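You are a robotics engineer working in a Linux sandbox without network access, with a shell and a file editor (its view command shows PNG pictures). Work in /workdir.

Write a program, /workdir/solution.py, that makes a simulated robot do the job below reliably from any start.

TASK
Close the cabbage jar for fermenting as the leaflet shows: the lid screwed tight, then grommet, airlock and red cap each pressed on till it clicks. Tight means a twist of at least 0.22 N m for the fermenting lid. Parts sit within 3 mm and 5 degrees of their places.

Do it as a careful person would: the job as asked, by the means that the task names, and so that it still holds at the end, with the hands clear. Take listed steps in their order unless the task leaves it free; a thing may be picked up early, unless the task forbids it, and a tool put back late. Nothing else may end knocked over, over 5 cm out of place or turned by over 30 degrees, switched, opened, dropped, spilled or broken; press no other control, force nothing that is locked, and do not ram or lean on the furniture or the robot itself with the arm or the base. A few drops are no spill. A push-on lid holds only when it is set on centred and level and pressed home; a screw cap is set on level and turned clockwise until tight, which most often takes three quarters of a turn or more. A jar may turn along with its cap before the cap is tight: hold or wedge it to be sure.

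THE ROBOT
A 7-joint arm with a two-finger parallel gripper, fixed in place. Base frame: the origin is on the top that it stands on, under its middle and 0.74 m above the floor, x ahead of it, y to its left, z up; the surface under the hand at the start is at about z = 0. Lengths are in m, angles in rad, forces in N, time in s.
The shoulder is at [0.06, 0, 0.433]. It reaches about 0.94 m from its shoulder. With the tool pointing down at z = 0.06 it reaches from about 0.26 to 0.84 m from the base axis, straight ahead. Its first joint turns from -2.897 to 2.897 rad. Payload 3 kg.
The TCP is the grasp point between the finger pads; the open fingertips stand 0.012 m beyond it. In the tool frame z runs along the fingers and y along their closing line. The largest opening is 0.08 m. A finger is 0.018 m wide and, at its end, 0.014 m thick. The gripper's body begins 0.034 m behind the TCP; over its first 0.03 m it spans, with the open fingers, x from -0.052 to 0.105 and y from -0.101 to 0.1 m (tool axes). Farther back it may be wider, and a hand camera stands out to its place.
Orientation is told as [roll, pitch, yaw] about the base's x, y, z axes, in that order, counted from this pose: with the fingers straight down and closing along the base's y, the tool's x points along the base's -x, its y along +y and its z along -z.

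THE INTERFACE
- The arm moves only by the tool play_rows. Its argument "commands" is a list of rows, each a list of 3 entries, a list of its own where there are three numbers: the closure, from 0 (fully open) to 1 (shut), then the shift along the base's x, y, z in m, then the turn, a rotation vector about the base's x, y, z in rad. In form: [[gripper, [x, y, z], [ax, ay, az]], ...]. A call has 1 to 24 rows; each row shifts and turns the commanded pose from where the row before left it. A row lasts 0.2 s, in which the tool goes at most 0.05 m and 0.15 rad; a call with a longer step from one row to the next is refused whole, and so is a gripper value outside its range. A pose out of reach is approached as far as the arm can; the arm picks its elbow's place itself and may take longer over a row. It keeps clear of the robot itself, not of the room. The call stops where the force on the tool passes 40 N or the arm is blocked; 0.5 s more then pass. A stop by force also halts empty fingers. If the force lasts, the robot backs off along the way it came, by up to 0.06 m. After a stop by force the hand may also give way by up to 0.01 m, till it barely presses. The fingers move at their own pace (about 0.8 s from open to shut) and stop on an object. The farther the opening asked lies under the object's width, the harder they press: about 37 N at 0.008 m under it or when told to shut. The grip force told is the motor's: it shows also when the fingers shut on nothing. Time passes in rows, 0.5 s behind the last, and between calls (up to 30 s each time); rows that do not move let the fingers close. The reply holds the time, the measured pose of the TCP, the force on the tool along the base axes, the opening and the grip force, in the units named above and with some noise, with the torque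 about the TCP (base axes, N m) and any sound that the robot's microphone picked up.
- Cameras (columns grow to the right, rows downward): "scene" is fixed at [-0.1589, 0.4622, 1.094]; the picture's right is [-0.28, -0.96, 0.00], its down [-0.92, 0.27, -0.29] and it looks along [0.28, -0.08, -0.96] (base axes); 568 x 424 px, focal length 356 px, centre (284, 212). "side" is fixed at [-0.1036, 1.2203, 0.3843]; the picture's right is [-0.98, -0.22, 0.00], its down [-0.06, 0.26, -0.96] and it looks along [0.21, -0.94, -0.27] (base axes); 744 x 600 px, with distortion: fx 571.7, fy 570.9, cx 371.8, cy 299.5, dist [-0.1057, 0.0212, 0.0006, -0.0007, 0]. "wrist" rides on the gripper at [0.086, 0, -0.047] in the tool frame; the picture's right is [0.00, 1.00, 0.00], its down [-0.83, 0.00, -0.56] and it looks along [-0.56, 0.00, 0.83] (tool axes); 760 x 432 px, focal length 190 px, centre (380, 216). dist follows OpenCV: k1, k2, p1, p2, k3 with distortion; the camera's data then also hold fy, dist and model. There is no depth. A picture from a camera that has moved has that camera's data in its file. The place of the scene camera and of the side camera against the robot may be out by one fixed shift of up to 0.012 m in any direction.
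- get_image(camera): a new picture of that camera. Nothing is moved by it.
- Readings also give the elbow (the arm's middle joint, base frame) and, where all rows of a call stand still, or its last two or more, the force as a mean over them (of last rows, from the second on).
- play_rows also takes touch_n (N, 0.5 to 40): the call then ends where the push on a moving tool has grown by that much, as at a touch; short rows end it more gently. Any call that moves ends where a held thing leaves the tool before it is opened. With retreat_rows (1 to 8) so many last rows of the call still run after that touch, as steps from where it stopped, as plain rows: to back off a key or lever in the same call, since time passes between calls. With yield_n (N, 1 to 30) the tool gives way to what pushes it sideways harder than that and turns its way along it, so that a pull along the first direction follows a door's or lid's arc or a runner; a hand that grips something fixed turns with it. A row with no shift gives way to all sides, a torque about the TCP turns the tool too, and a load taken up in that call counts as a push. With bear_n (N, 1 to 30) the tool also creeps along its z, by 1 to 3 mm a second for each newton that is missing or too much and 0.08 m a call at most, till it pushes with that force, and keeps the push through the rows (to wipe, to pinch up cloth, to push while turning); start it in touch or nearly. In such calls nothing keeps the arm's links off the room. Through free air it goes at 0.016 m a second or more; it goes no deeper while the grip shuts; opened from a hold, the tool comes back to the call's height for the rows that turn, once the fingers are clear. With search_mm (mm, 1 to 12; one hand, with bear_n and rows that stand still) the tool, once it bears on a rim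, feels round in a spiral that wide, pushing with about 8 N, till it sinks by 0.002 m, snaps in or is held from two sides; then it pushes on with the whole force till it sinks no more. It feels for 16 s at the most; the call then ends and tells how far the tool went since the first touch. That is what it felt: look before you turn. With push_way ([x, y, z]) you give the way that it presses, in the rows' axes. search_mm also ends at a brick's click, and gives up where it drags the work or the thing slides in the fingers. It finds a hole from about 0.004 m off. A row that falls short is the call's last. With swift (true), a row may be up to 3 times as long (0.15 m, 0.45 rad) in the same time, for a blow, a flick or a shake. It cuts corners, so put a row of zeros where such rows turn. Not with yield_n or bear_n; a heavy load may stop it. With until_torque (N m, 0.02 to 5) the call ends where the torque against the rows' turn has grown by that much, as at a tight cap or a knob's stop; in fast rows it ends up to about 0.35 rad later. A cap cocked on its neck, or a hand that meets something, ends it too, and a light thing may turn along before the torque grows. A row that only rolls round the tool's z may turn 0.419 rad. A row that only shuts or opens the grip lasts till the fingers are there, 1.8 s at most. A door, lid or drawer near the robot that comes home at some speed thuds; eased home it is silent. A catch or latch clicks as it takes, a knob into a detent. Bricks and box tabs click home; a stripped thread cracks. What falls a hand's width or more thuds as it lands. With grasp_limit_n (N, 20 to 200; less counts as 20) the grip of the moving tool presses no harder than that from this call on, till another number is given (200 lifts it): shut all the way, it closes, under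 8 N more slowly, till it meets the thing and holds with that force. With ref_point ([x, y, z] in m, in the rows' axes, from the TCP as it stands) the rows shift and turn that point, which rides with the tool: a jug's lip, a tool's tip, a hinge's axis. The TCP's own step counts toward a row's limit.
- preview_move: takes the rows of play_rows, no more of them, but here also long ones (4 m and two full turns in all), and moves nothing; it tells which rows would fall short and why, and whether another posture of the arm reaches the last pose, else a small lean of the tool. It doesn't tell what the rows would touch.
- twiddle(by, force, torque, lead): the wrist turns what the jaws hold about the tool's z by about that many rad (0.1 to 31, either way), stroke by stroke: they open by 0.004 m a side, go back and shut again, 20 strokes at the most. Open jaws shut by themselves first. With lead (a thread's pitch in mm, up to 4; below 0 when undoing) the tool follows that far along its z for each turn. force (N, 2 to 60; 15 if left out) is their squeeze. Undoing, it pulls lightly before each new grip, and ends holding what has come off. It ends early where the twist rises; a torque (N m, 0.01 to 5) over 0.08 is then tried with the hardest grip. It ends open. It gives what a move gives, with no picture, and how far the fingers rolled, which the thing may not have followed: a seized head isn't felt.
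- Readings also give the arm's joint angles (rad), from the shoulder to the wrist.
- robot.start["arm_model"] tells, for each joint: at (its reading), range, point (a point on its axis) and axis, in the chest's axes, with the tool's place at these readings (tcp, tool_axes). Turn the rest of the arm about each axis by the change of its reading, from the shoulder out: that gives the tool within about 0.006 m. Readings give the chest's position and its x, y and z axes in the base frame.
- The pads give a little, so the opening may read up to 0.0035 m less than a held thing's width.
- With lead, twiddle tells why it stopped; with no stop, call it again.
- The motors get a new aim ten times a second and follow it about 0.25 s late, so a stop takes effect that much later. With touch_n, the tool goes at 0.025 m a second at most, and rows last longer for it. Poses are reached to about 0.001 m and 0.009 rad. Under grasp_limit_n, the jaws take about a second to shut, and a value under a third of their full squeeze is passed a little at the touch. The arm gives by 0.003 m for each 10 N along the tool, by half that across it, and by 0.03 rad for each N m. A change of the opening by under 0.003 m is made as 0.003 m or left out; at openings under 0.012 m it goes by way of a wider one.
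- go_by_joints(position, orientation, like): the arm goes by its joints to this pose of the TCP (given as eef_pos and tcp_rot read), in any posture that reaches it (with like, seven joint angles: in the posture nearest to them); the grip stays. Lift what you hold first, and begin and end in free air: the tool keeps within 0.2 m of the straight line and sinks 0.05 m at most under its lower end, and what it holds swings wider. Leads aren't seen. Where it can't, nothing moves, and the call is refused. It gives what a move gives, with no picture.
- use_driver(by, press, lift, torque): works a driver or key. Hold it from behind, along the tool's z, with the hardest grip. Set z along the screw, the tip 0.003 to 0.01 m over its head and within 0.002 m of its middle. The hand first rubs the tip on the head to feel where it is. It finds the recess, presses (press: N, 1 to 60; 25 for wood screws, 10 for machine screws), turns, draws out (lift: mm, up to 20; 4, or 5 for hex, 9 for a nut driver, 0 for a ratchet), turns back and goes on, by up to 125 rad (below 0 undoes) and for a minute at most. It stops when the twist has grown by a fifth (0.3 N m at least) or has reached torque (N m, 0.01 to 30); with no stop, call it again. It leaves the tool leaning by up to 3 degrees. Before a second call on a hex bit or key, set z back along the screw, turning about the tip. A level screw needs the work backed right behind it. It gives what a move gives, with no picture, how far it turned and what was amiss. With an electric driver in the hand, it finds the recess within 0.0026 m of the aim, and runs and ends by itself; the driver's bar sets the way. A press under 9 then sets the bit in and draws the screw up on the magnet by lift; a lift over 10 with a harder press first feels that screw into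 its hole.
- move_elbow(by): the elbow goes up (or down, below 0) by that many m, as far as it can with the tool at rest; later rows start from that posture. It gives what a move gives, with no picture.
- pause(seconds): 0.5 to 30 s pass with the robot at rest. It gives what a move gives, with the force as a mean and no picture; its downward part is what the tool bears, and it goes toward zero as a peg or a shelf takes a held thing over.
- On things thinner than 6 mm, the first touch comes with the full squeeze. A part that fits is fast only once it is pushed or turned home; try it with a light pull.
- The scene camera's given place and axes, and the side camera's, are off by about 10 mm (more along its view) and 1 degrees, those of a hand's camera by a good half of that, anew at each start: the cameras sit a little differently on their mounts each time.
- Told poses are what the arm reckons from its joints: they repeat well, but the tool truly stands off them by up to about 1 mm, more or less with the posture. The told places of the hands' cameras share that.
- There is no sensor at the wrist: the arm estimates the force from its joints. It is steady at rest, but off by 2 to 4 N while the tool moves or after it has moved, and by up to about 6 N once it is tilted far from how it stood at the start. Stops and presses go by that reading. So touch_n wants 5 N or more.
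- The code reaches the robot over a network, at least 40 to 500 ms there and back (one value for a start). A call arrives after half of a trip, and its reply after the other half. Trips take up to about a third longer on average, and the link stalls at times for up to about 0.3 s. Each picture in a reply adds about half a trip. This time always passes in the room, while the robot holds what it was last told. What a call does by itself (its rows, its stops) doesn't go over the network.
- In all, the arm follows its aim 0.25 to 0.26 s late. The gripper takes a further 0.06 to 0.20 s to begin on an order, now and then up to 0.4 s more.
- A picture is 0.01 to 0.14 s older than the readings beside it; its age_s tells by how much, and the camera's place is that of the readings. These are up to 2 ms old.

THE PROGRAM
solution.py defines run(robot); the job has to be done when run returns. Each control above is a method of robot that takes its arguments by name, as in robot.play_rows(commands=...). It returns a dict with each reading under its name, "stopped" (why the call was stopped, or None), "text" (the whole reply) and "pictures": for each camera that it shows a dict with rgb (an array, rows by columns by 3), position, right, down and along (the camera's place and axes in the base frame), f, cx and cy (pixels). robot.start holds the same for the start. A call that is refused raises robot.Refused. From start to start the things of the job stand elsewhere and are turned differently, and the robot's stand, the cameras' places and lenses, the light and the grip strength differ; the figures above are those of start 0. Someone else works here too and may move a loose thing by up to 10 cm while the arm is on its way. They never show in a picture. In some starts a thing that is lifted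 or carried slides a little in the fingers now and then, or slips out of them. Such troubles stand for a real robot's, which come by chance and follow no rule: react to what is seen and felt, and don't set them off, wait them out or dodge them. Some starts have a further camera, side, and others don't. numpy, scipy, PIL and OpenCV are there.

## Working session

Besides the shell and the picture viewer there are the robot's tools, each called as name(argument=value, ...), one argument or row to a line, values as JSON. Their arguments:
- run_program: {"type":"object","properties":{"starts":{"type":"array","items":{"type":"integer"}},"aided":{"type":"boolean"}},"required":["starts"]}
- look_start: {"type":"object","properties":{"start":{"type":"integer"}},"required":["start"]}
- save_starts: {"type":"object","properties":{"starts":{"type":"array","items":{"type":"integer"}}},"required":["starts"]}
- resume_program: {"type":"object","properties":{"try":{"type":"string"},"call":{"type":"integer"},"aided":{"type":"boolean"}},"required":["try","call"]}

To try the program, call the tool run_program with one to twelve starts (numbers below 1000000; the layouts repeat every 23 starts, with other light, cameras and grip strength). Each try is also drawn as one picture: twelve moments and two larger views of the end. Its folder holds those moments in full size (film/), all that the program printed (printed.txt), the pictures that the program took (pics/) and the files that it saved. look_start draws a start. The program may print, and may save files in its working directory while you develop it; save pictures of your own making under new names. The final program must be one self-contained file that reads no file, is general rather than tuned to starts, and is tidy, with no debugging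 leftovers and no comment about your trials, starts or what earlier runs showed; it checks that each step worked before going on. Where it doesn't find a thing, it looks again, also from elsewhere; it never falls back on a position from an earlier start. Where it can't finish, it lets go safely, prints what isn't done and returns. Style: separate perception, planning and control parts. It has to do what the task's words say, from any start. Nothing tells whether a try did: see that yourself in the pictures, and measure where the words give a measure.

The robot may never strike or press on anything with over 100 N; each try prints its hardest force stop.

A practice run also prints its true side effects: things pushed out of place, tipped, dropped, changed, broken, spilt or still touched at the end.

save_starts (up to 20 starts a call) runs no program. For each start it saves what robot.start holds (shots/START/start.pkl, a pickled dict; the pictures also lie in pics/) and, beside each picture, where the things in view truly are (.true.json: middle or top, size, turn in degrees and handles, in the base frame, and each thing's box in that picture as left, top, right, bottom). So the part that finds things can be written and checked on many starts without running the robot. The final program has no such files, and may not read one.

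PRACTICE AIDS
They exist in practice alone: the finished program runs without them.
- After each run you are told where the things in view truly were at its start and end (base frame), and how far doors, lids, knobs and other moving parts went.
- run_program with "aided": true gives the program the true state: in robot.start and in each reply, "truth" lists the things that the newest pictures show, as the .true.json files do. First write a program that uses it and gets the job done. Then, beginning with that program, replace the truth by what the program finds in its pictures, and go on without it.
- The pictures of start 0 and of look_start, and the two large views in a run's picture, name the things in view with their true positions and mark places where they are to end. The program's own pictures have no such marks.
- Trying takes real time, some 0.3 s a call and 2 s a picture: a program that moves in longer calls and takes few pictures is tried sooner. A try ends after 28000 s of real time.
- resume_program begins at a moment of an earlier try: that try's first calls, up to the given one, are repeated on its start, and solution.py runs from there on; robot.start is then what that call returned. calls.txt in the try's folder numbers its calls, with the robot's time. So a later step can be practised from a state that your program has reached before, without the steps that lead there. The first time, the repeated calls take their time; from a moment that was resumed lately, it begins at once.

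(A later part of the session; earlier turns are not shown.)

```bash
cd /workdir && cat src/d_arm.py src/e_job.py
```

```text
# =============================================================================
# Control
# =============================================================================

class Setback(Exception):
    """A step did not go as planned; the job looks again and retries it."""


class Arm:
    """Moves the robot and keeps its newest readings."""

    FULL_OPENING = 0.08

    def __init__(self, robot):
        self.robot = robot
        self.reply = robot.start
        self.closure = 1 - robot.start["gripper_width"] / self.FULL_OPENING
        self.clicks = 0

    @property
    def tool(self):
        return pose(self.reply["eef_pos"], Rotation.from_euler("xyz", self.reply["tcp_rot"]).as_matrix() @ TOOL_DOWN)

    @property
    def joints(self):
        return np.array(self.reply["joint angles"])

    @property
    def opening(self):
        return self.reply["gripper_width"]

    def _note(self, reply):
        self.reply = reply
        self.clicks += any(sound in str(reply.get("heard", "")) for sound in ("snap", "click"))
        return reply["stopped"]

    def play(self, steps, **options):
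        """Plays (shift, turn) steps and tells why they were stopped, if they were."""
        rows = [[float(np.clip(self.closure, 0, 1)), list(map(float, shift)), list(map(float, turn))]
                for shift, turn in steps]
        for first in range(0, len(rows), 24):
            if self._note(self.robot.play_rows(commands=rows[first:first + 24], **options)):
                break
        return self.reply["stopped"]

    def hold(self, rows=1, **options):
        return self.play([(np.zeros(3), np.zeros(3))] * rows, **options)

    def line(self, goal, step=0.01, **options):
        shift, turn = pose_gap(self.tool, goal)
        count = int(max(1, np.ceil(np.linalg.norm(shift) / step), np.ceil(np.linalg.norm(turn) / 0.08)))
        return self.play([(shift / count, turn / count)] * count, **options)

    def settle(self, goal, within=0.0004):
        """Small corrections until the tool stands at the goal."""
        for _ in range(4):
            shift, turn = pose_gap(self.tool, goal)
            if np.linalg.norm(shift) < within and np.linalg.norm(turn) < 0.008:
                return
            if self.line(goal, step=0.006):
                raise Setback("the hand met something")

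    def lift(self, height):
        """Straight up, unless something holds the hand back."""
        return self.line(shifted(self.tool, UP * height), step=0.005, touch_n=20)

    def feel_down(self, goal):
        """Down to a pose, or until the hand feels something; it goes gently over the last stretch."""
        if self.tool[2, 3] - goal[2, 3] > 0.014 and self.line(shifted(goal, UP * 0.010), step=0.003, touch_n=7):
            return True
        return bool(self.line(goal, step=0.001, touch_n=6))

    def screw(self, angle, push, torque):
        """Turns clockwise while pushing down; tells whether the twist rose to the given torque."""
        count = int(np.ceil(angle / 0.09))
        stopped = self.play([(np.zeros(3), -UP * angle / count)] * count, bear_n=push, until_torque=torque)
        if stopped and "torque" not in stopped:
            raise Setback(f"the turn was stopped ({stopped})")
        return bool(stopped)

    def turn_back(self, goal):
        """Goes to a pose of the upright tool by turning anticlockwise, if need be by more than half a turn."""
        shift, turn = pose_gap(self.tool, goal)
        turn = turn - 2 * np.pi * unit(turn) * (turn[2] < -1)
        count = int(np.linalg.norm(turn) / 0.14) + 1
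        self.play([(shift / count, turn / count)] * count)
        self.settle(goal)

    def swing(self, joints, tool):
        """Goes joint by joint to a posture with the tool at the given pose; tells whether the arm agreed."""
        angles = Rotation.from_matrix(tool[:3, :3] @ TOOL_DOWN).as_euler("xyz")
        try:
            reply = self.robot.go_by_joints(position=tool[:3, 3].tolist(), orientation=angles.tolist(),
                                            like=np.asarray(joints).tolist())
        except self.robot.Refused:
            return False
        if self._note(reply):
            raise Setback(f"the arm was stopped on its way ({reply['stopped']})")
        return True

    def open_to(self, width):
        closure = 1 - np.clip(width, 0, self.FULL_OPENING) / self.FULL_OPENING
        if abs(closure - self.closure) > 0.01:
            self.closure = closure
            self.hold()

    def picture(self):
        """A picture of the hand camera, taken at rest."""
        self.hold(2)
        return self.robot.get_image(camera="wrist")["pictures"]["wrist"]


# =============================================================================
# The job
# =============================================================================

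class Workplace:
    """The arm, its camera and what they have found on the table."""

    def __init__(self, robot):
        self.arm = Arm(robot)
        self.camera = Camera(robot.start["pictures"]["wrist"], self.arm.tool)
        self.things = {}
        self.planner = Planner(Kinematics(robot.start), self.things)
        self.known_table = []
        self.held = None

    @property
    def load(self):
        """The held part where it is now."""
        return Thing(self.held.name, self.arm.tool @ self.held.pose)

    def go(self, moves):
        """Travels to the entry of the best move that the arm agrees to, and returns that move."""
        for move in (moves[index] for index in (0, 1, 3, 7, 15, 31) if index < len(moves)):
            if self.held is None:
                self.arm.open_to(move.opening)
            path = self.planner.route(self.arm.joints, move.entry_joints, self.arm.opening, self.held)
            if path and all(self._follow(posture) for posture in path):
                self.arm.settle(move.entry, within=0.001)
                return move
        raise Setback("the arm finds no way there")

    def _follow(self, posture):
        hops = int(np.ceil(np.abs(posture - self.arm.joints).max() - 0.003))
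        return all(self.arm.swing(joints, self.planner.arm.forward(joints)[0])
                   for joints in np.linspace(self.arm.joints, posture, hops + 1)[1:])

    def look(self):
        return View(self.camera, self.arm.picture(), self.arm.opening)

    def look_from(self, stations):
        """A view from each station that the arm gets to."""
        views = []
        for moves in filter(None, stations):
            with suppress(Setback):
                self.go(moves)
                views.append(self.look())
        if not views:
            raise Setback("the arm gets to no place to look from")
        return views

    def look_at(self, point, height, yaws):
        return self.look_from(plan_close_views(self.planner, point, height, yaws, 0.08))

    def measure(self, views, things, freedom, reach=0.005):
        """Fits things, which move as one, to the views; also tells how well the best of them is confirmed."""
        names = [thing.name for thing in things] + ["wall"]
        around = list(self.things.values()) + ([self.load] if self.held else [])
        fitted, confirmed = fit(views, things, freedom, [t for t in around if t.name not in names], reach, jointly=True)
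        return fitted, confirmed.max()

    def survey(self):
        """Finds everything on the table, looking from further places until nothing is missing."""
        views = self.look_from(plan_panorama(self.planner, bearing_of(self.arm.tool[:3, 3]), 0.08))
        self.things.update(sketch_table(views))
        bearing = bearing_of(sum((thing.foot for thing in self.things.values() if thing.name in TUBES), heading(0) / 100))
        for aside in (0, -0.6, 0.6):
            views += self.look_from(plan_overview(self.planner, bearing + aside, 0.08))
            if calibrate(views):
                found = read_table(views)
                self.things.clear()
                self.things.update(found)
                if found.keys() >= LOOKS.keys():
                    break
        missing = [name for name in TUBES if name not in self.things or self.things[name].doubt]
        if missing:
            raise Setback(f"not found: {', '.join(missing)}")
        self.known_table = [thing.foot for thing in self.things.values() if thing.name != "wall"]


class Job:
    """Puts the parts on the jar one by one, and retries a step that went wrong."""

    ATTEMPTS = 6

    def __init__(self, robot):
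        self.place = Workplace(robot)
        self.arm, self.things, self.planner = self.place.arm, self.place.things, self.place.planner
        self.done = []
        self.hold_width = 0.0
        self.clicks_before = 0

    def assemble(self, name):
        for _ in range(self.ATTEMPTS):
            try:
                if name not in self.things and not self.place.held:
                    raise Setback("it is not in sight")
                self.fetch(name)
                self.set_on_jar(name)
                self.inspect(name)
                if name == "lid":
                    self.screw_lid()
                elif HANDLING[name].pressing:
                    self.press_home(name)
                self.done.append(name)
                return
            except Setback as setback:
                print(f"{name}: {setback}; looking again")
                self.recover(name)
        raise Setback(f"the {name} did not get to its place")

    # --- taking a part ---

    def fetch(self, name):
        """Gets a part into the hand in a hold that suits the jar, by way of a free spot if need be."""
        for _ in range(3):
            if self.place.held:
                return
            grips, direct = plan_grips(self.planner, self.things[name])
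            rested = self.take(name, grips)
            if not direct:
                self.set_down(rested)
        if not self.place.held:
            raise Setback("no hold on it suits the jar")

    def take(self, name, grips):
        """Grips a part and lifts it; returns the part as it rested."""
        move = self.place.go(grips)
        grip = inverse(self.things[name].pose) @ move.tool
        goal = self.confirm_rest(name).pose @ grip
        self.arm.settle(shifted(goal, UP * move.rise), within=0.001)
        if self.arm.line(goal, step=0.004, touch_n=8):
            raise Setback("the hand met something on its way down")
        self.arm.settle(self.confirm_rest(name).pose @ grip)
        self.arm.open_to(min(move.hold.width, self.arm.opening) - HANDLING[name].squeeze)
        rested = self.things.pop(name)
        self.place.held = Thing(name, inverse(self.arm.tool) @ rested.pose)
        self.hold_width, self.clicks_before = move.hold.width, self.arm.clicks
        self.check_hold(self.place.look(), freedom_at_rest(rested))
        rested = self.place.load
        if self.arm.lift(move.rise):
            raise Setback("it does not come up")
        return rested

    def confirm_rest(self, name):
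        """Measures anew where a part rests, which must be about where it was seen last."""
        before = self.things[name]
        (thing,), confirmed = self.place.measure([self.place.look()], [before], freedom_at_rest(before))
        if confirmed < 0.3 or np.linalg.norm(thing.middle - before.middle) > 0.008:
            raise Setback("it is not where it was")
        self.things[name] = thing
        return thing

    def check_hold(self, view, freedom):
        """Measures how the held part sits between the fingers."""
        (load,), confirmed = self.place.measure([view], [self.place.load], freedom, reach=0.006)
        if confirmed < 0.25 or self.arm.opening < 0.5 * HANDLING[load.name].width:
            self.place.held = None
            raise Setback("it is not in the hand")
        self.place.held = Thing(load.name, inverse(self.arm.tool) @ load.pose)

    def set_down(self, rested):
        """Sets the held part on a free spot, as it rested before."""
        hold = Hold(inverse(self.place.held.pose), self.hold_width)
        move = self.place.go(plan_set_down(self.planner, rested, hold, self.place.known_table))
        self.check_hold(self.place.look(), freedom_in_hand(self.arm.tool, self.place.load))
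        slid = inverse(hold.tool) - self.place.held.pose
        self.arm.feel_down(shifted(move.tool, UP * ((move.tool @ slid)[2, 3] - 0.002)))
        self.let_go(move.rise)
        self.find_again(rested.name, self.things[rested.name].middle)

    def let_go(self, rise):
        self.things[self.place.held.name], self.place.held = self.place.load, None
        self.arm.open_to(self.arm.opening + NARROW_SPARE)
        self.arm.lift(rise)

    # --- putting it on the jar ---

    def set_on_jar(self, name):
        handling = HANDLING[name]
        for _ in range(3):
            hold = Hold(inverse(self.place.held.pose), self.hold_width)
            move = self.place.go(plan_settings(self.planner, name, {hold: 0.0}))
            self.sight(name)
            if tilt_of(self.place.load.pose) < 0.07:
                break
        self.arm.settle(self.aim(name, handling.let_go + move.rise), within=0.001)
        if self.arm.line(self.aim(name, handling.let_go + move.rise - 0.014), step=0.003, touch_n=7):
            raise Setback("it met something above the jar")
        self.sight(name)
        self.arm.settle(self.aim(name, self.place.load.foot[2]))
        touched = self.arm.feel_down(self.aim(name, handling.let_go - 0.003))
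        if self.place.load.foot[2] > handling.let_go + 0.004:
            raise Setback("it caught on an edge")
        if touched and handling.let_go - SEAT[name] > 0.02:
            self.arm.lift(0.003)
        self.let_go(move.rise)

    def sight(self, name):
        """Measures the held part and the jar under it in one picture."""
        view = self.place.look()
        self.check_hold(view, freedom_in_hand(self.arm.tool, self.place.load))
        self.confirm_stack([view], name)

    def confirm_stack(self, views, name):
        """Measures anew where the jar stands with what is on it."""
        stack = stacked_before(name)
        marks = [self.things[mark] for mark in ("lid", "grommet", "airlock") if mark in stack] or [self.things["jar"]]
        fitted, confirmed = self.place.measure(views, marks, SLIDING / 4, reach=0.003)
        shift = fitted[0].foot - marks[0].foot
        if confirmed < 0.2 or np.linalg.norm(shift) > 0.006:
            raise Setback("the jar is not where it was")
        self.shift_stack(stack, shift)

    def shift_stack(self, stack, shift):
        for name in stack:
            self.things[name] = Thing(name, shifted(self.things[name].pose, shift))

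    def aim(self, name, height):
        """The tool pose, next to the present one, that has the held part upright over its place."""
        load = self.place.load
        levelled = turn_onto(load.axis, UP) if tilt_of(load.pose) > 0.025 else np.eye(3)
        target = pose(place_on_jar(self.things, name, height).foot, levelled @ load.pose[:3, :3])
        return target @ inverse(self.place.held.pose)

    def inspect(self, name):
        """Checks that a part that was let go sits level, centred and low enough."""
        height = SEAT[name] if HANDLING[name].let_go - SEAT[name] > 0.02 else HANDLING[name].let_go
        expected = self.things[name] = place_on_jar(self.things, name, height)
        views = self.place.look_at(expected.foot, max(height + length_of(name), 0.15) + 0.06, (-60, 60))
        self.confirm_stack(views, name)
        expected = place_on_jar(self.things, name, height)
        (thing,), confirmed = self.place.measure(views, [expected], LEANING / 2)
        if confirmed < 0.25 or np.abs(thing.foot - expected.foot).max() > 0.004 or tilt_of(thing.pose) > 0.12:
            raise Setback("it does not sit right")
        self.things[name] = Thing(name, pose([*thing.middle[:2], height]))

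    def screw_lid(self):
        """Turns the lid stroke by stroke, pushing the jar onto the table, until it has stopped twice."""
        moves, angle = plan_stroke(self.planner, self.things["lid"])
        move = self.place.go(moves)
        stops, turned = 0, 0.0
        while stops < 2:
            if turned > 8 * np.pi:
                raise Setback("it does not get tight")
            if not self.arm.feel_down(shifted(move.tool, -UP * 0.014)):
                raise Setback("the fingers do not find it")
            foot = self.arm.tool[2, 3] - FINGERTIP - TUBES["lid"][0][3]
            move = replace(move, tool=shifted(move.tool, UP * (self.arm.tool[2, 3] + 0.004 - move.tool[2, 3])))
            self.arm.open_to(0)
            stops = stops + 1 if self.arm.screw(angle, push=25, torque=0.6) else 0
            turned += angle
            self.arm.open_to(move.opening)
            self.arm.lift(0.014)
            if stops < 2:
                self.arm.turn_back(shifted(move.tool, UP * 0.004))
        if foot > SEAT["lid"] + 0.0045:
            raise Setback("it has stopped too high")
        self.things["lid"] = Thing("lid", pose([*self.things["lid"].foot[:2], SEAT["lid"]]))

    def press_home(self, name):
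        """Presses on a part, harder and harder, until it clicks."""
        move = self.place.go(plan_press(self.planner, self.things[name]))
        self.arm.settle(move.entry)
        self.arm.feel_down(shifted(move.tool, -UP * 0.005))
        for force in (12, 18, 24, 30):
            self.arm.hold(8, bear_n=force)
            if self.arm.clicks > self.clicks_before:
                break
        self.arm.lift(0.03)
        if self.arm.clicks == self.clicks_before:
            raise Setback("it did not click")
        self.things[name] = Thing(name, pose([*self.things[name].foot[:2], SEAT[name]]))

    # --- after a setback ---

    def recover(self, name):
        """Draws the hand back and finds the jar and the part anew."""
        self.arm.lift(0.05)
        if not self.place.held:
            self.find_again(name, self.things[name].middle if name in self.things else self.arm.tool[:3, 3])

    def find_again(self, name, near):
        """Looks for a part around a point, then all over the table."""
        self.things.pop(name, None)
        views = self.place.look_at(near, 0.22, (-80, 0, 80))
        thing = find(views, name, Grid(near, 0.17, 0.002), self.things.values())
        if thing is None:
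            views += self.place.look_from(plan_panorama(self.planner, bearing_of(near), 0.08))
            thing = find(views, name, WHOLE_TABLE, self.things.values())
        if thing:
            self.things[name] = thing

    def withdraw(self):
        """Leaves the hand empty and clear of everything."""
        with suppress(Setback):
            self.arm.lift(0.04)
            self.place.go(plan_view(self.planner, bearing_of(self.arm.tool[:3, 3]), 0.4, 0.38, 0, 0, 0.08))


def run(robot):
    job = Job(robot)
    try:
        job.place.survey()
        for name in ORDER:
            job.assemble(name)
        print("The jar is closed.")
    except Setback as setback:
        print(f"Stopped: {setback}. Not done: {', '.join(name for name in ORDER if name not in job.done)}.")
    job.withdraw()
```

```bash
cd /workdir && cat src/b1_view.py src/b2_find.py src/b3_fit.py
```

```text
# =============================================================================
# Perception
# =============================================================================

class Camera:
    """The hand camera: its lens, its told place on the tool and a measured correction of that."""

    def __init__(self, picture, tool):
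        focal = picture["f"]
        self.lens = np.array([[focal, 0, picture["cx"] - 0.5], [0, focal, picture["cy"] - 0.5], [0, 0, 1]])
        self.told_mount = inverse(tool) @ self.told_pose(picture)
        self.correction = np.eye(4)

    @staticmethod
    def told_pose(picture):
        axes = np.array([picture["right"], picture["down"], picture["along"]]).T
        return pose(picture["position"], Rotation.from_matrix(axes).as_matrix())

    @property
    def mount(self):
        return self.told_mount @ self.correction

    def pixels(self, points):
        """Pixels of points that are given in the camera's own axes."""
        return points[..., :2] / np.maximum(points[..., 2:], 0.005) * self.lens[0, 0] + self.lens[:2, 2]


class Grid:
    """Cells on a level plane; columns run along x and rows along y."""

    def __init__(self, middle, half_width, step):
        count = 2 * int(half_width / step) + 1
        self.step, self.size = step, (count, count)
        self.corner = np.asarray(middle, float)[:2] - step * (count // 2)
        self.x, self.y = np.meshgrid(*(self.corner[:, None] + step * np.arange(count)))

    def points(self, height):
        return np.dstack([self.x, self.y, np.full_like(self.x, height)])


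class View:
    """One picture of the hand camera."""

    def __init__(self, camera, picture, opening):
        self.camera = camera
        self.opening = opening
        self.tool = camera.told_pose(picture) @ inverse(camera.told_mount)
        self.rgb = cv2.GaussianBlur(picture["rgb"].astype(np.float32), (0, 0), 0.6)
        self.shape = self.rgb.shape[:2]

    @property
    def pose(self):
        return self.tool @ self.camera.mount

    @property
    def eye(self):
        return self.pose[:3, 3]

    def project(self, points):
        return self.camera.pixels(transform(inverse(self.pose), points))

    def unhidden(self, hulls=(), margin=2):
        """1 where the picture shows neither the gripper nor one of the given convex bodies."""
        boxes = [((-0.02, -0.3, -0.08), (0.023, 0.3, -0.0335))]
        for side in (-1, 1):
            for half, inner, outer, low, high in FINGER_BOXES:
                faces = side * (self.opening / 2 + np.array([inner, outer]))
                boxes.append(((-half, faces[0], low), (half, faces[1], high)))
        mask = np.ones(self.shape, np.uint8)
        for corners in [transform(self.tool, box_corners(box)) for box in boxes] + list(hulls):
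            cv2.fillConvexPoly(mask, cv2.convexHull(self._outline(corners)), 0)
        return cv2.erode(mask, np.ones((2 * margin + 1,) * 2), borderValue=0).astype(np.float32)

    def _outline(self, corners):
        """Pixels that span the part of a convex body that lies before the camera."""
        local = transform(inverse(self.pose), corners)
        before, behind = local[local[:, 2] > 0.01], local[local[:, 2] <= 0.01]
        share = (before[:, None, 2:] - 0.01) / (before[:, None, 2:] - behind[:, 2:])
        cuts = (before[:, None] + share * (behind - before[:, None])).reshape(-1, 3)
        pixels = self.camera.pixels(np.vstack([before, cuts]))
        return pixels.round().astype(np.int32) if len(pixels) else np.full((1, 2), -9, np.int32)

    @cached_property
    def beside_gripper(self):
        return self.unhidden()

    @cached_property
    def tints(self):
        """Brightness, redness and blueness of each pixel, as logarithms against the wood around it."""
        colours = np.log(self.rgb + 12) @ np.array([[1 / 3, 1, 0], [1 / 3, -1, -1], [1 / 3, 0, 1]], np.float32)
        small = colours[::6, ::6]
        wood = self.beside_gripper[::6, ::6] * (small[..., 1] > small[..., 2] + 0.15)
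        usual = np.median(small[wood > 0] if wood.any() else small.reshape(-1, 3), axis=0)
        weight = wood * np.exp(-(((small - usual) / (0.45, 0.12, 0.16)) ** 2).sum(-1)).astype(np.float32)
        sums = cv2.GaussianBlur(np.dstack([(small - usual) * weight[..., None], weight]), (0, 0), 7)
        return colours - cv2.resize(usual + sums[..., :3] / (sums[..., 3:] + 0.02), self.shape[::-1])

    def likeness(self, tint):
        """How much of each pixel, from 0 to 1, could be a thing of this tint."""
        scale = np.array([0.25, 0.07, 0.05], np.float32)
        seen, wanted = self.tints / scale, np.array(tint, np.float32) / scale
        strength = np.linalg.norm(wanted)
        share = np.clip(seen @ wanted / strength ** 2, 0, 1.5)
        astray = np.linalg.norm(seen - share[..., None] * wanted, axis=-1) / (1 + 0.25 * share * strength)
        return (np.minimum(share / 0.8, 1) * np.exp(-astray ** 2 / 2)).astype(np.float32)

    def from_above(self, image, grid, height):
        """The image as it falls on a level plane, sampled on a grid."""
        plane = np.array([[grid.step, 0, grid.corner[0]], [0, grid.step, grid.corner[1]], [0, 0, height], [0, 0, 1]])
        homography = self.camera.lens @ (inverse(self.pose) @ plane)[:3]
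        return cv2.warpPerspective(image, homography, grid.size, flags=cv2.INTER_LINEAR | cv2.WARP_INVERSE_MAP)

    def steepness(self, grid, height):
        """A weight for each cell: high right under the camera, zero behind it."""
        rays = grid.points(height) - self.eye
        return (rays @ self.pose[:3, 2] > 0.02) * (rays[..., 2] ** 2 / (rays ** 2).sum(-1)) ** 2


# How a thing looks: its tint against the wood, and the heights of its own at which that shows best.
LOOKS = {
    "leaflet": ((0.50, -0.18, 0.17), (-0.02, 0.02, 0.09, 0.17, 0.245, 0.285)),
    "jar": ((0.47, -0.21, -0.05), (0.090,)),
    "lid": ((-0.05, -0.56, 0.00), (0.020,)),
    "follower": ((0.63, -0.19, 0.21), (0.004,)),
    "cap": ((-0.12, 0.73, 0.17), (0.010,)),
    "bell": ((0.10, -0.56, 0.46), (0.015, 0.032)),
    "gasket": ((0.02, 0.28, -0.15), (0.003,)),
    "rest": ((0.34, -0.04, -0.04), (0.003, 0.014)),
    "block": ((0.34, -0.03, -0.06), (0.022,)),
    "weight": ((-0.14, 0.03, 0.09), (0.012,)),
    "airlock": ((0.55, -0.23, 0.23), (0.030, 0.060)),
    "grommet": ((-0.90, -0.17, 0.20), (0.015,)),
}


STANDS_ON = {("rest", "gasket"), ("gasket", "rest"), ("airlock", "block")}


def hull_of(thing):
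    if thing.name in TUBES:
        points = [circle(outer, z, 16) for _, outer, bottom, top in TUBES[thing.name] for z in (bottom, top)]
    elif thing.name == "leaflet":
        points = [leaflet_face(), box_corners(BOXES["leaflet"][0]) * (1, 1, 0)]
    else:
        points = [box_corners(box) for box in BOXES[thing.name]]
    return transform(thing.pose, np.vstack(points))


def lying(name, direction):
    """The pose of a round part that lies on the table with its middle over the origin."""
    axes = rotation(UP * direction) @ rotation([0, np.pi / 2, 0])
    return pose(UP * radius_of(name) - axes[:, 2] * length_of(name) / 2, axes)


def evidence(views, name, grid, heights, hulls):
    """For each height, how much the views agree that the thing's tint fills each cell."""
    totals, weights = np.zeros((2, len(heights)) + grid.x.shape, np.float32)
    for view in views:
        unhidden = view.unhidden(hulls)
        image = np.dstack([view.likeness(LOOKS[name][0]) * unhidden, unhidden])
        for total, weight, height in zip(totals, weights, heights):
            seen = view.from_above(image, grid, height) * view.steepness(grid, height)[..., None]
            total += seen[..., 0]
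            weight += seen[..., 1]
    return totals / (weights + 0.03)


def cross_sections(thing, points, step):
    """Which points lie in a thing and which just around it; the leaflet counts as its flat face."""
    if thing.name == "leaflet":
        local, (foot, _, corner, ridge) = transform(inverse(thing.pose), points), leaflet_face()
        on_plane = np.abs((local - foot) @ unit(np.cross([1, 0, 0], ridge - foot))) < step
        beyond = np.max([np.abs(local[..., 0]) - corner[0], -local[..., 2], local[..., 2] - corner[2]], axis=0)
        return on_plane & (beyond < 0), on_plane & (beyond > 0) & (beyond < 0.04)
    distance = thing_distance(points, thing)
    return distance < step / 4, (distance > 0.004) & (distance < 0.004 + max(0.010, 3 * step))


def locate(views, name, stances, grid, others, count=1):
    """The best places for a thing in one of the given stances, each with a score up to 1.

    A place scores where the thing's tint fills its cross section and ends around it.
    """
    upright = stances[0][2, 2] > 0.5
    heights = stances[0][2, 3] + np.array(LOOKS[name][1] if upright else [0.0])
    hulls = [hull_of(other) for other in others] + [box_corners(box) for box in STAND_BOXES]
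    layers = evidence(views, name, grid, heights, hulls)
    extent = max(np.hypot(*hull_of(Thing(name, stance))[:, :2].T).max() for stance in stances)
    window = Grid((0, 0), extent + 0.004 + max(0.010, 4 * grid.step), grid.step)
    best, best_stance = np.zeros(grid.x.shape), np.zeros(grid.x.shape, int)
    for number, stance in enumerate(stances):
        inside, around = cross_sections(Thing(name, stance), np.array([window.points(h) for h in heights]), grid.step)
        kernels = inside / inside.sum() - around / around.sum()
        scores = sum(cv2.filter2D(layer, -1, kernel) for layer, kernel in zip(layers, kernels))
        if name == "leaflet":
            scores *= grid.points(0) @ stance[:3, 1] > 0.3
        best_stance[scores > best] = number
        best = np.maximum(best, scores)
    best *= (np.hypot(grid.x, grid.y) < FARTHEST) & (stand_distance(grid.points(0.05)) > 0.01)
    places = []
    for _ in range(count):
        cell = np.unravel_index(np.argmax(best), best.shape)
        places.append((Thing(name, shifted(stances[best_stance[cell]], grid.points(0)[cell])), float(best[cell])))
        best *= np.hypot(grid.x - grid.x[cell], grid.y - grid.y[cell]) > extent
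    return places
NO_FREEDOM = np.zeros((0, 6))
SLIDING = np.diag([0.01, 0.01, 0, 0, 0, 0])[:2]
SLIDING_AND_TURNING = np.diag([0.01, 0.01, 0, 0, 0, 0.15])[[0, 1, 5]]
LEANING = np.diag([0.01, 0.01, 0.002, 0.08, 0.08, 0])[:5]
MOUNT_FREEDOM = np.diag([0.006] * 3 + [0.012] * 3)


def sample(image, pixels):
    return cv2.remap(image, pixels.astype(np.float32), None, cv2.INTER_CUBIC if image.ndim == 3 else cv2.INTER_NEAREST)


def edges_of(name, eye, spacing):
    """Points on a thing's edges and outline as seen from an eye, with their directions, in its own axes."""
    points, directions, segments = [], [], []
    for inner, outer, bottom, top in TUBES.get(name, ()):
        for radius in filter(None, (inner, outer)):
            for height in (bottom, top):
                points.append(circle(radius, height, int(np.clip(2 * np.pi * radius / spacing, 10, 60))))
                directions.append(unit(np.cross(UP, points[-1])))
        for side in (-1, 1):
            angle = np.arctan2(eye[1], eye[0]) + side * np.arccos(min(outer / np.hypot(*eye[:2]), 1))
            segments.append([outer * heading(angle) + UP * height for height in (bottom, top)])
    if name == "leaflet":
        segments = list(zip(leaflet_face(), np.roll(leaflet_face(), 1, axis=0)))
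    for box in BOXES.get(name, ()) if name != "leaflet" else ():
        corners = box_corners(box)
        segments += [(a, b) for i, a in enumerate(corners) for b in corners[:i] if np.count_nonzero(a - b) == 1]
    for a, b in segments:
        count = int(min(np.linalg.norm(b - a) / spacing, 16))
        points.append(a + np.outer((np.arange(count) + 0.5) / max(count, 1), b - a))
        directions.append(np.tile(unit(b - a), (count, 1)))
    return np.vstack(points), np.vstack(directions)


def in_sight(points, eye, things):
    """Which points no thing hides from the eye."""
    rays = points[:, None] + unit(eye - points)[:, None] * np.geomspace(0.0015, 0.3, 26)[:, None]
    rays = np.where(np.linalg.norm(rays - points[:, None], axis=-1, keepdims=True)
                    < np.linalg.norm(eye - points, axis=-1)[:, None, None], rays, eye)
    distances = [stand_distance(rays)] + [thing_distance(rays, replace(thing, doubt=0)) for thing in things]
    return np.min(distances, axis=(0, 2)) > -0.0002


@dataclass
class Match:
    """Edge points of a thing, in its own axes, and the lines on which one picture shows them."""
    view: View
    points: np.ndarray
    normals: np.ndarray
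    offsets: np.ndarray
    weights: np.ndarray

    def misses(self, thing_pose):
        return (self.view.project(transform(thing_pose, self.points)) * self.normals).sum(1) - self.offsets


def match_edges(view, thing, others, reach):
    """Looks across each visible edge of a thing for the nearest strong change of colour."""
    pixel_size = np.linalg.norm(view.eye - thing.middle) / view.camera.lens[0, 0]
    points, directions = edges_of(thing.name, transform(inverse(thing.pose), view.eye), 2.5 * pixel_size)
    placed = transform(thing.pose, points)
    pixels = view.project(placed)
    along = unit(view.project(transform(thing.pose, points + 1e-4 * directions)) - pixels)
    keep = (sample(view.beside_gripper, pixels[None])[0] > 0) & ((placed - view.eye) @ view.pose[:3, 2] > 0.02)
    keep[keep] = in_sight(placed[keep], view.eye, [thing, *others])
    if keep.sum() < 8:
        return None
    points, pixels, along = points[keep], pixels[keep], along[keep]
    normals = along[:, ::-1] * (1, -1)
    spread = float(np.clip(reach / pixel_size, 0.9, 9))
    steps = 0.5 * np.arange(-int(5 * spread) - 3, int(5 * spread) + 4)
    line = pixels[:, None] + steps[:, None] * normals[:, None]
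    colours = np.mean([sample(view.rgb, line + aside * along[:, None]) for aside in (-1, 0, 1)], axis=0)
    change = np.gradient(colours, axis=1) / (colours.mean((1, 2), keepdims=True) + 30)
    change = np.linalg.norm(change - 0.5 * change.mean(2, keepdims=True), axis=2)
    before, middle, after = change[:, :-2], change[:, 1:-1], change[:, 2:]
    appeal = (middle >= np.maximum(before, after)) * middle * np.exp(-(steps[1:-1] / spread) ** 2 / 2)
    best = np.arange(len(points)), appeal.argmax(1)
    found = steps[1:-1][best[1]] + 0.25 * (before - after)[best] / np.minimum((before - 2 * middle + after)[best], -1e-6)
    weights = (appeal[best] > 0) * middle[best] ** 2 / (middle[best] ** 2 + 0.03 ** 2)
    return Match(view, points, normals, (pixels * normals).sum(1) + np.where(weights > 0, found, 0), weights)


def nudged(thing, nudge):
    """A thing shifted and turned about its middle; a nudge is a shift and a rotation vector."""
    motion = pose(thing.middle + nudge[:3], rotation(nudge[3:])) @ pose(-thing.middle)
    return replace(thing, pose=motion @ thing.pose)


def fit(views, things, freedom, others=(), reach=0.005, jointly=False, camera_freedom=NO_FREEDOM):
    """Moves things, and the camera on its mount, until their edges lie on those in the pictures.

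    A freedom has one row for each way of moving: a nudge of the size that may be expected.
    Returns the things and, for each, the share of its edges that the pictures confirm.
    """
    camera, first_correction = views[0].camera, views[0].camera.correction
    split = len(freedom) * (1 if jointly else len(things))

    def apply(amounts):
        nudge = amounts[split:] @ camera_freedom
        camera.correction = first_correction @ pose(nudge[:3], rotation(nudge[3:]))
        rows = np.resize(amounts[:split], (len(things), len(freedom)))
        return [nudged(thing, row @ freedom) for thing, row in zip(things, rows)]

    def misses(amounts):
        return np.concatenate([match.misses(moved[i].pose) for moved in [apply(amounts)] for i, match in matches])

    amounts = np.zeros(split + len(camera_freedom))
    for spread in np.geomspace(reach, 0.0004, 7):
        moved = apply(amounts)
        matches = [(i, match_edges(view, thing, [*others, *moved[:i], *moved[i + 1:]], spread))
                   for i, thing in enumerate(moved) for view in views]
        matches = [(i, match) for i, match in matches if match]
        if not matches:
            return moved, np.zeros(len(things))
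        trust = np.concatenate([match.weights * min(1, 25 / len(match.weights)) for _, match in matches])
        slopes = np.array([misses(amounts + step) for step in 0.01 * np.eye(len(amounts))])
        miss = misses(amounts)
        slopes, step = (slopes - miss) / 0.01, 0 * amounts
        for _ in range(6):
            left = miss + step @ slopes
            scale = max(0.4, np.median(np.abs(left)))
            weighted = slopes * trust / (scale ** 2 + left ** 2 / 2) / (1 + (left / scale / 3) ** 2)
            step = -np.linalg.solve(weighted @ slopes.T + np.eye(len(amounts)), weighted @ miss + amounts)
        amounts = amounts + step
    moved = apply(amounts)
    confirmed = [[np.zeros(1)] for _ in things]
    for i, match in matches:
        confirmed[i].append(match.weights * (np.abs(match.misses(moved[i].pose)) < 1))
    return moved, np.array([np.concatenate(shares).mean() for shares in confirmed])
```

```bash
cd /workdir && cat src/b4_scene.py src/c_kin.py src/c_plan.py
```

```text
WHOLE_TABLE = Grid((0.4, 0), 0.95, 0.004)


def stances_of(name):
    """The ways in which a thing may rest on the table: lists of poses, each with its freedom."""
    if name in BOXES:
        angles = np.radians(np.arange(0, 360 if name == "leaflet" else 180, 5))
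        return [([pose(axes=rotation(UP * angle)) for angle in angles], SLIDING_AND_TURNING)]
    on_side = [lying(name, angle) for angle in np.radians(np.arange(0, 360, 10))], SLIDING_AND_TURNING
    standing = [pose()], SLIDING
    return {"airlock": [on_side, ([pose(UP * BLOCK_HOLE_FLOOR)], LEANING)],
            "gasket": [([pose(UP * REST_HEIGHT)], SLIDING), standing],
            "bell": [standing, on_side]}.get(name, [standing])


def freedom_at_rest(thing):
    return SLIDING if tilt_of(thing.pose) < 0.01 else LEANING / 2 if stands_upright(thing) else SLIDING_AND_TURNING


def freedom_in_hand(tool, load):
    """A held part may sink between the pads and swing about their closing line."""
    across, closing, along = tool[:3, :3].T
    swing = 0.06 * closing
    shifts = [0.001 * across, 0.0006 * closing, 0.002 * along, 0.004 * UP, np.cross(swing, load.middle - tool[:3, 3])]
    return np.c_[shifts, np.outer([0, 0, 0, 0, 1], swing)]


def rivals_of(thing):
    """Starting poses for a fit: the given one, and those that are easily taken for it."""
    if thing.name == "jar":
        return [thing] + [replace(thing, pose=shifted(thing.pose, step)) for step in circle(0.01, 0, 6)]
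    if thing.name == "airlock" and tilt_of(thing.pose) > 1:
        _, _, bottom, top = TUBES["airlock"][1]
        return [thing, replace(thing, pose=thing.pose @ pose(UP * (bottom + top), rotation([0, np.pi, 0])))]
    return [thing]


def best_fit(views, starts, freedom, others, reach):
    """The best confirmed of several fits, and how well it is confirmed."""
    fits = [fit(views, [start], freedom, others, reach) for start in starts]
    (thing,), (confirmed,) = max(fits, key=lambda result: result[1][0])
    return thing, confirmed


def find(views, name, grid, others, stances=None):
    """The likeliest pose of a thing within a grid, or None if nothing there looks like it."""
    others = [other for other in others if other.name != "wall"]
    covers = [other for other in others if (name, other.name) not in STANDS_ON]
    found = []
    for poses, freedom in stances or stances_of(name):
        places = locate(views, name, poses, grid, covers, count=3)
        for thing, score in places:
            if score > max(0.15, 0.6 * places[0][1]):
                thing, confirmed = best_fit(views, rivals_of(thing), freedom, others, max(0.006, 3 * grid.step - 0.004))
                found += [(score + confirmed, thing)] * bool(confirmed > 0.35)
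    return max(found, key=lambda entry: entry[0])[1] if found else None


def calibrate(views):
    """Corrects the camera's mount so that all views agree on the plainest parts; tells if they do."""
    (jar, _), = locate(views, "jar", [pose()], WHOLE_TABLE, [])
    located = [locate(views, name, [pose()], WHOLE_TABLE, [jar])[0] for name in ("lid", "follower", "cap", "bell")]
    marks = [thing for thing, score in located if score > 0.3]
    for reach in (0.012, 0.003) if marks else ():
        marks, confirmed = fit(views, marks, SLIDING, [jar], reach, camera_freedom=MOUNT_FREEDOM)
    return bool(marks) and (confirmed > 0.45).sum() >= 2


def sketch_table(views):
    """Rough places of the plainest things, enough to know where to look and what to keep clear of."""
    things = {}
    for name in ("leaflet", "jar", "lid", "follower", "cap", "gasket"):
        (thing, score), = locate(views, name, stances_of(name)[0][0], Grid((0.4, 0), 0.95, 0.008), [])
        if score > 0.25:
            things[name] = replace(thing, doubt=0.02)
    if "leaflet" in things:
        things["wall"] = Thing("wall", things["leaflet"].pose)
    return things


def read_table(views):
    """Everything that the views show of the job, by name."""
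    things = {}
    for name in LOOKS:
        if name == "leaflet":
            grid = Grid((0.4, 0), 0.95, 0.01)
        elif name == "rest" and "gasket" in things:
            grid = Grid(things["gasket"].foot, 0.11, 0.004)
        else:
            grid = WHOLE_TABLE
        thing = find(views, name, grid, things.values())
        if thing:
            things[name] = thing
    if "leaflet" in things:
        things["wall"] = Thing("wall", things["leaflet"].pose)
    return things


# =============================================================================
# Planning
# =============================================================================

class Kinematics:
    """The arm's chain of joints and a cover of spheres for its links."""

    def __init__(self, start):
        model = start["arm_model"]
        chest = pose(start["chest position"], Rotation.from_matrix(np.array(start["chest axes"]).T).as_matrix())
        self.reference = np.array(model["at"])
        self.low, self.high = np.array(model["range"]).T
        self.points = transform(chest, model["point"])
        self.axes = unit(np.array(model["axis"]) @ chest[:3, :3].T)
        self.tool = chest @ pose(model["tcp"], Rotation.from_matrix(np.array(model["tool_axes"]).T).as_matrix())
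        self.shoulder = self.points[0]
        self.cross = np.array([np.cross(np.eye(3), axis) for axis in self.axes])
        self.cover = self._cover_links()

    def _cover_links(self):
        """Spheres (link, centre, radius) around elbow, forearm and wrist."""
        elbow, wrist, tcp = self.points[3], self.points[4], self.tool[:3, 3]
        across_elbow, forearm, across_wrist, along_tool = self.axes[3:]
        spheres = [(3, elbow + s * across_elbow, 0.065) for s in (-0.05, 0.05)]
        spheres += [(4, wrist - s * forearm, 0.062) for s in (0.22, 0.28, 0.34)]
        spheres += [(4, wrist - s * forearm + 0.08 * across_wrist, 0.048) for s in (0, 0.05, 0.10, 0.15)]
        spheres += [(5, wrist + s * across_wrist, 0.055) for s in (0, 0.04)]
        spheres += [(5, tcp - s * along_tool, 0.052) for s in (0.17, 0.21, 0.25)]
        links, centres, radii = zip(*spheres)
        return np.array(links), np.array(centres), np.array(radii)

    def links(self, joints):
        """For each row of joint angles, how each link has moved from the reference posture."""
        change = np.atleast_2d(joints) - self.reference
        sine, versine = np.sin(change)[..., None, None], 1 - np.cos(change)[..., None, None]
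        steps = np.tile(np.eye(4), change.shape + (1, 1))
        steps[..., :3, :3] += sine * self.cross + versine * (self.cross @ self.cross)
        steps[..., :3, 3] = self.points - np.einsum("njab,jb->nja", steps[..., :3, :3], self.points)
        for joint in range(1, 7):
            steps[:, joint] = steps[:, joint - 1] @ steps[:, joint]
        return steps

    def forward(self, joints):
        return self.links(joints)[:, 6] @ self.tool

    def link_spheres(self, joints):
        index, centres, radii = self.cover
        moved = self.links(joints)[:, index]
        return np.einsum("nsab,sb->nsa", moved[..., :3, :3], centres) + moved[..., :3, 3], radii

    def solve(self, goals, seeds, rounds=40, settle=0.0, upright=True):
        """Joint angles for many tool poses at once, and how far each one misses (m).

        With settle, the arm's spare freedom keeps it off its limits and, if upright, its elbow up.
        """
        goals = np.reshape(goals, (-1, 4, 4))
        low, high = self.low + 0.03, self.high - 0.03
        joints = np.clip(np.broadcast_to(seeds, (len(goals), 7)), low, high)
        for round_ in range(rounds + 1):
            links = self.links(joints)
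            tools = links[:, 6] @ self.tool
            turn = rotation_vector(goals[:, :3, :3] @ tools[:, :3, :3].transpose(0, 2, 1))
            error = np.c_[goals[:, :3, 3] - tools[:, :3, 3], 0.25 * turn]
            miss = np.linalg.norm(error, axis=1)
            if round_ == rounds or (not settle and miss.max() < 1e-5):
                return joints, miss
            axes = np.einsum("njab,jb->nja", links[..., :3, :3], self.axes)
            points = np.einsum("njab,jb->nja", links[..., :3, :3], self.points) + links[..., :3, 3]
            jacobian = np.concatenate([np.cross(axes, tools[:, None, :3, 3] - points), 0.25 * axes], 2)
            wish = np.zeros_like(joints)
            if settle and round_ < rounds - 6:
                if upright:
                    wish[:, 2] = -joints[:, 2]
                    wish[:, 4] = -0.2 * joints[:, 4]
                wish += 3 * (np.maximum(low + 0.25 - joints, 0) - np.maximum(joints - high + 0.25, 0))
                wish *= settle
            step = self._step(jacobian, error, wish, miss)
            free = ~(((joints <= low) & (step < 0)) | ((joints >= high) & (step > 0)))
            if not free.all():
                step = self._step(jacobian * free[..., None], error, wish * free, miss)
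            step *= np.minimum(1, 0.4 / np.maximum(np.abs(step).max(1, keepdims=True), 1e-9))
            joints = np.clip(joints + step, low, high)

    @staticmethod
    def _step(jacobian, error, wish, miss):
        damping = (1e-5 + 0.03 * miss)[:, None, None] * np.eye(6)
        rest = error - np.einsum("nje,nj->ne", jacobian, wish)
        weights = np.linalg.solve(jacobian.transpose(0, 2, 1) @ jacobian + damping, rest[..., None])
        return wish + (jacobian @ weights)[..., 0]

    def natural(self, goals):
        """Elbow-up joint angles for many tool poses, and how far each one misses."""
        goals = np.reshape(goals, (-1, 4, 4))
        wrists = goals[:, :3, 3] - 0.2 * goals[:, :3, 2] - self.shoulder
        seeds = np.tile([0.0, 0.3, 0.0, 2.1, 0.0, 0.74, 0.0], (len(goals), 1))
        seeds[:, 0] = np.arctan2(wrists[:, 1], wrists[:, 0])
        seeded = self.forward(seeds)
        for seed, start, goal in zip(seeds, seeded, goals):
            left = (turn_onto(start[:3, 2], goal[:3, 2]) @ start[:3, :3]).T @ goal[:3, :3]
            middle = (self.low[6] + self.high[6]) / 2
            seed[6] = middle + (np.arctan2(left[1, 0], left[0, 0]) - middle + np.pi) % (2 * np.pi) - np.pi
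        return self.solve(goals, seeds, settle=0.3)

    def slack(self, joints):
        """How far the joint nearest to a limit is from it."""
        return np.minimum(joints - self.low, self.high - joints).min(-1)


def hand_spheres():
    """Rows of x, y, z, radius that cover the gripper's body, the camera and the flange."""
    spheres = [(x, y, -0.044, 0.010) for x in (-0.011, 0.011) for y in np.linspace(-0.093, 0.093, 13)]
    spheres += [(0, y, -0.070, 0.030) for y in np.linspace(-0.074, 0.074, 7)]
    spheres += [(x, y, -0.092, 0.018) for x in (-0.015, 0.015) for y in np.linspace(-0.087, 0.087, 7)]
    spheres += [(-0.042, y, z, 0.013) for y in (-0.011, 0.011) for z in (-0.054, -0.077)]
    spheres += [(0.092, 0, -0.057, 0.020), (0.068, 0, -0.073, 0.012), (0.047, 0, -0.085, 0.012)]
    spheres += [(0, y, -0.122, 0.026) for y in (-0.076, 0.076)] + [(0, 0, -0.125, 0.048)]
    return np.array(spheres)


def finger_spheres(openings):
    """For each opening, rows of x, y, z, radius that cover both fingers."""
    spheres = [(x, 0.007, z, 0.007) for x in (-0.003, 0.003) for z in (0.005, -0.005)]
    spheres += [(0, 0.014, -0.017, 0.012), (0, 0.017, -0.028, 0.012)]
    spheres += [(x, y, 0.011, 0.001) for x in (-0.008, 0.008) for y in (0.001, 0.013)]
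    finger = spheres + np.reshape(openings, (-1, 1, 1)) * (0, 0.5, 0, 0)
    return np.hstack([finger, finger * (1, -1, 1, 1)])


def part_spheres(name):
    """Small spheres along the rims of a round part, in its own axes."""
    spheres = []
    for _, outer, bottom, top in TUBES[name]:
        size = min(0.004, (top - bottom) / 2)
        for height in np.linspace(bottom + size, top - size, 1 + int((top - bottom) / 0.012)):
            ring = circle(outer - size, height, int(np.clip(outer / 0.003, 4, 24)))
            spheres.append(np.c_[ring, np.full(len(ring), size)])
    return np.vstack(spheres)


@dataclass(eq=False)
class Move:
    """A tool pose to work at, entered straight down from `rise` above it."""
    tool: np.ndarray
    opening: float
    rise: float = 0.0
    cost: float = 0.0
    hold: object = None
    entry_joints: np.ndarray = None

    @property
    def entry(self):
        return shifted(self.tool, UP * self.rise)


class Planner:
    """Finds postures and paths that keep clear of the things on the table and of the stand."""

    LEAST_ROOM = 0.003
    TRANSIT_ROOM = 0.025
    # Changes of the seven joints that lead from the usual posture to one with the wrist swung round.
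    SWINGS = [(0, 0, 0, 0, roll, 0.6, -roll) for roll in (-2.6, -1.8, 1.8, 2.6)]

    def __init__(self, kinematics, things):
        self.arm = kinematics
        self.things = things
        self.body = hand_spheres()

    def supposing(self, thing):
        """A planner for the same table with one thing placed anew."""
        return Planner(self.arm, {**self.things, thing.name: thing})

    def distance(self, points, skip=()):
        things = [thing for name, thing in self.things.items() if name not in skip]
        return np.min([stand_distance(points)] + [thing_distance(points, thing) for thing in things], axis=0)

    def _sweep(self, tools, spheres, skip=(), table_weight=1.0):
        centres = spheres[..., :3] @ tools[:, :3, :3].transpose(0, 2, 1) + tools[:, None, :3, 3]
        shoulder = np.linalg.norm(centres - self.arm.shoulder, axis=-1) - SHOULDER_RADIUS
        around = np.minimum(self.distance(centres, skip), shoulder) - spheres[..., 3]
        return np.minimum(around, table_weight * (centres[..., 2] - spheres[..., 3])).min(1)

    def _tool_room(self, tools, openings, touching=()):
        """Free room around the hand. At work, the fingers may come near the table and what they touch."""
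        fingers = self._sweep(tools, finger_spheres(openings), touching, 4.0 if touching else 1.0)
        return np.minimum(self._sweep(tools, self.body, table_weight=1.5), fingers * (2 if touching else 1))

    def _link_room(self, joints):
        centres, radii = self.arm.link_spheres(joints)
        return (np.minimum(self.distance(centres), centres[..., 2]) - radii).min(1)

    def _transit_room(self, joints, opening, held):
        tools = self.arm.forward(joints)
        room = np.minimum(self._tool_room(tools, opening), self._link_room(joints))
        if held is None:
            return room
        load = part_spheres(held.name)
        load[:, :3] = transform(held.pose, load[:, :3])
        return np.minimum(room, self._sweep(tools, load))

    def rank(self, moves, touching=(), swing=False):
        """The moves that the arm can make, the cheapest first, each with its posture."""
        moves, room = np.array(moves, object), np.full(len(moves), np.inf)
        for share in (0, 0.25, 0.5, 1):
            if len(moves):
                tools = np.array([shifted(move.tool, UP * share * move.rise) for move in moves])
                room = np.minimum(room, self._tool_room(tools, [move.opening for move in moves], touching))
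                moves, room = moves[room >= self.LEAST_ROOM], room[room >= self.LEAST_ROOM]
        if not len(moves):
            return []
        tools = [move.tool for move in moves]
        usual, miss = self.arm.natural(tools)
        ranked = self._feasible(moves, room, usual, miss)
        for change in self.SWINGS if swing else ():
            joints, miss = self.arm.solve(tools, usual + change, settle=0.1, upright=False)
            ranked += self._feasible(moves, room, joints, miss, surcharge=1.0)
        return sorted(ranked, key=lambda move: move.cost)

    def _feasible(self, moves, room, joints, miss, surcharge=0.0):
        raised, raised_miss = self.arm.solve([move.entry for move in moves], joints, rounds=15)
        room = np.minimum(room, np.minimum(self._link_room(joints), self._link_room(raised)) - 0.005)
        slack = np.minimum(self.arm.slack(joints), self.arm.slack(raised))
        stretch = np.maximum(1.0 - np.minimum(joints[:, 3], raised[:, 3]), 0)
        costs = (3 * np.maximum(1 - room / 0.018, 0) ** 2 + 2 * np.maximum(1 - slack / 0.25, 0) ** 2 + 3 * stretch
                 + 0.3 * np.abs(joints[:, 2]) + 0.15 * np.abs(joints[:, 4]) + surcharge)
        good = ((np.maximum(miss, raised_miss) < 3e-4) & (room >= self.LEAST_ROOM) & (slack > 0.045)
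                & (np.abs(raised - joints).max(1) < 0.7))
        return [replace(move, cost=move.cost + cost, entry_joints=posture)
                for move, cost, posture in zip(moves[good], costs[good], raised[good])]

    def route(self, start, goal, opening, held=None):
        """Postures that lead from one posture to another with room to spare, or None."""
        ends = np.array([start, goal])
        end_room = self._transit_room(ends, opening, held)
        end_room = np.minimum(0.7 * end_room, end_room - 0.001)

        def clear(a, b):
            postures = np.linspace(a, b, 4 + int(np.abs(b - a).max() / 0.025))
            away = np.linalg.norm(postures[:, None] - ends, axis=2)
            wanted = np.minimum((end_room + 0.035 * away).min(1), self.TRANSIT_ROOM)
            return all((self._transit_room(postures[i::4], opening, held) >= wanted[i::4]).all() for i in range(4))

        tools = self.arm.forward(ends)
        outward = (tools[:, :3, 3] - self.arm.shoulder) * (1, 1, 0)
        for pull, height in product((0, 0.5, 1), np.arange(0.08, 0.5, 0.04)):
            steps = pull * (EASY_REACH * unit(outward) - outward) + np.outer((height - tools[:, 2, 3]).clip(0), UP)
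            raised = self.arm.solve([shifted(tool, step) for tool, step in zip(tools, steps)], ends)[0]
            path = [start, *raised[np.linalg.norm(steps, axis=1) > 0.002], goal]
            if all(clear(a, b) for a, b in pairwise(path)):
                return path[1:]
        return self._explore(start, goal, clear)

    def _explore(self, start, goal, clear):
        """Grows a tree of clear paths from each end until the two meet."""
        random = np.random.default_rng(0)
        trees = [[[start]], [[goal]]]
        for round_ in range(400):
            grown, other = trees[round_ % 2], trees[1 - round_ % 2]
            aim = start + random.uniform() * (goal - start) + random.normal((0, -0.3, 0, -0.3, 0, 0, 0), 0.5)
            aim = aim.clip(self.arm.low + 0.1, self.arm.high - 0.1)
            branch = min(grown, key=lambda path: np.linalg.norm(path[-1] - aim))
            tip = branch[-1] + (aim - branch[-1]) * min(1, 0.6 / np.linalg.norm(aim - branch[-1]))
            if clear(branch[-1], tip):
                grown.append(branch + [tip])
                across = min(other, key=lambda path: np.linalg.norm(path[-1] - tip))
                if clear(tip, across[-1]):
                    path = grown[-1] + across[::-1]
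                    return path[-2::-1] if round_ % 2 else path[1:]
        return None
```

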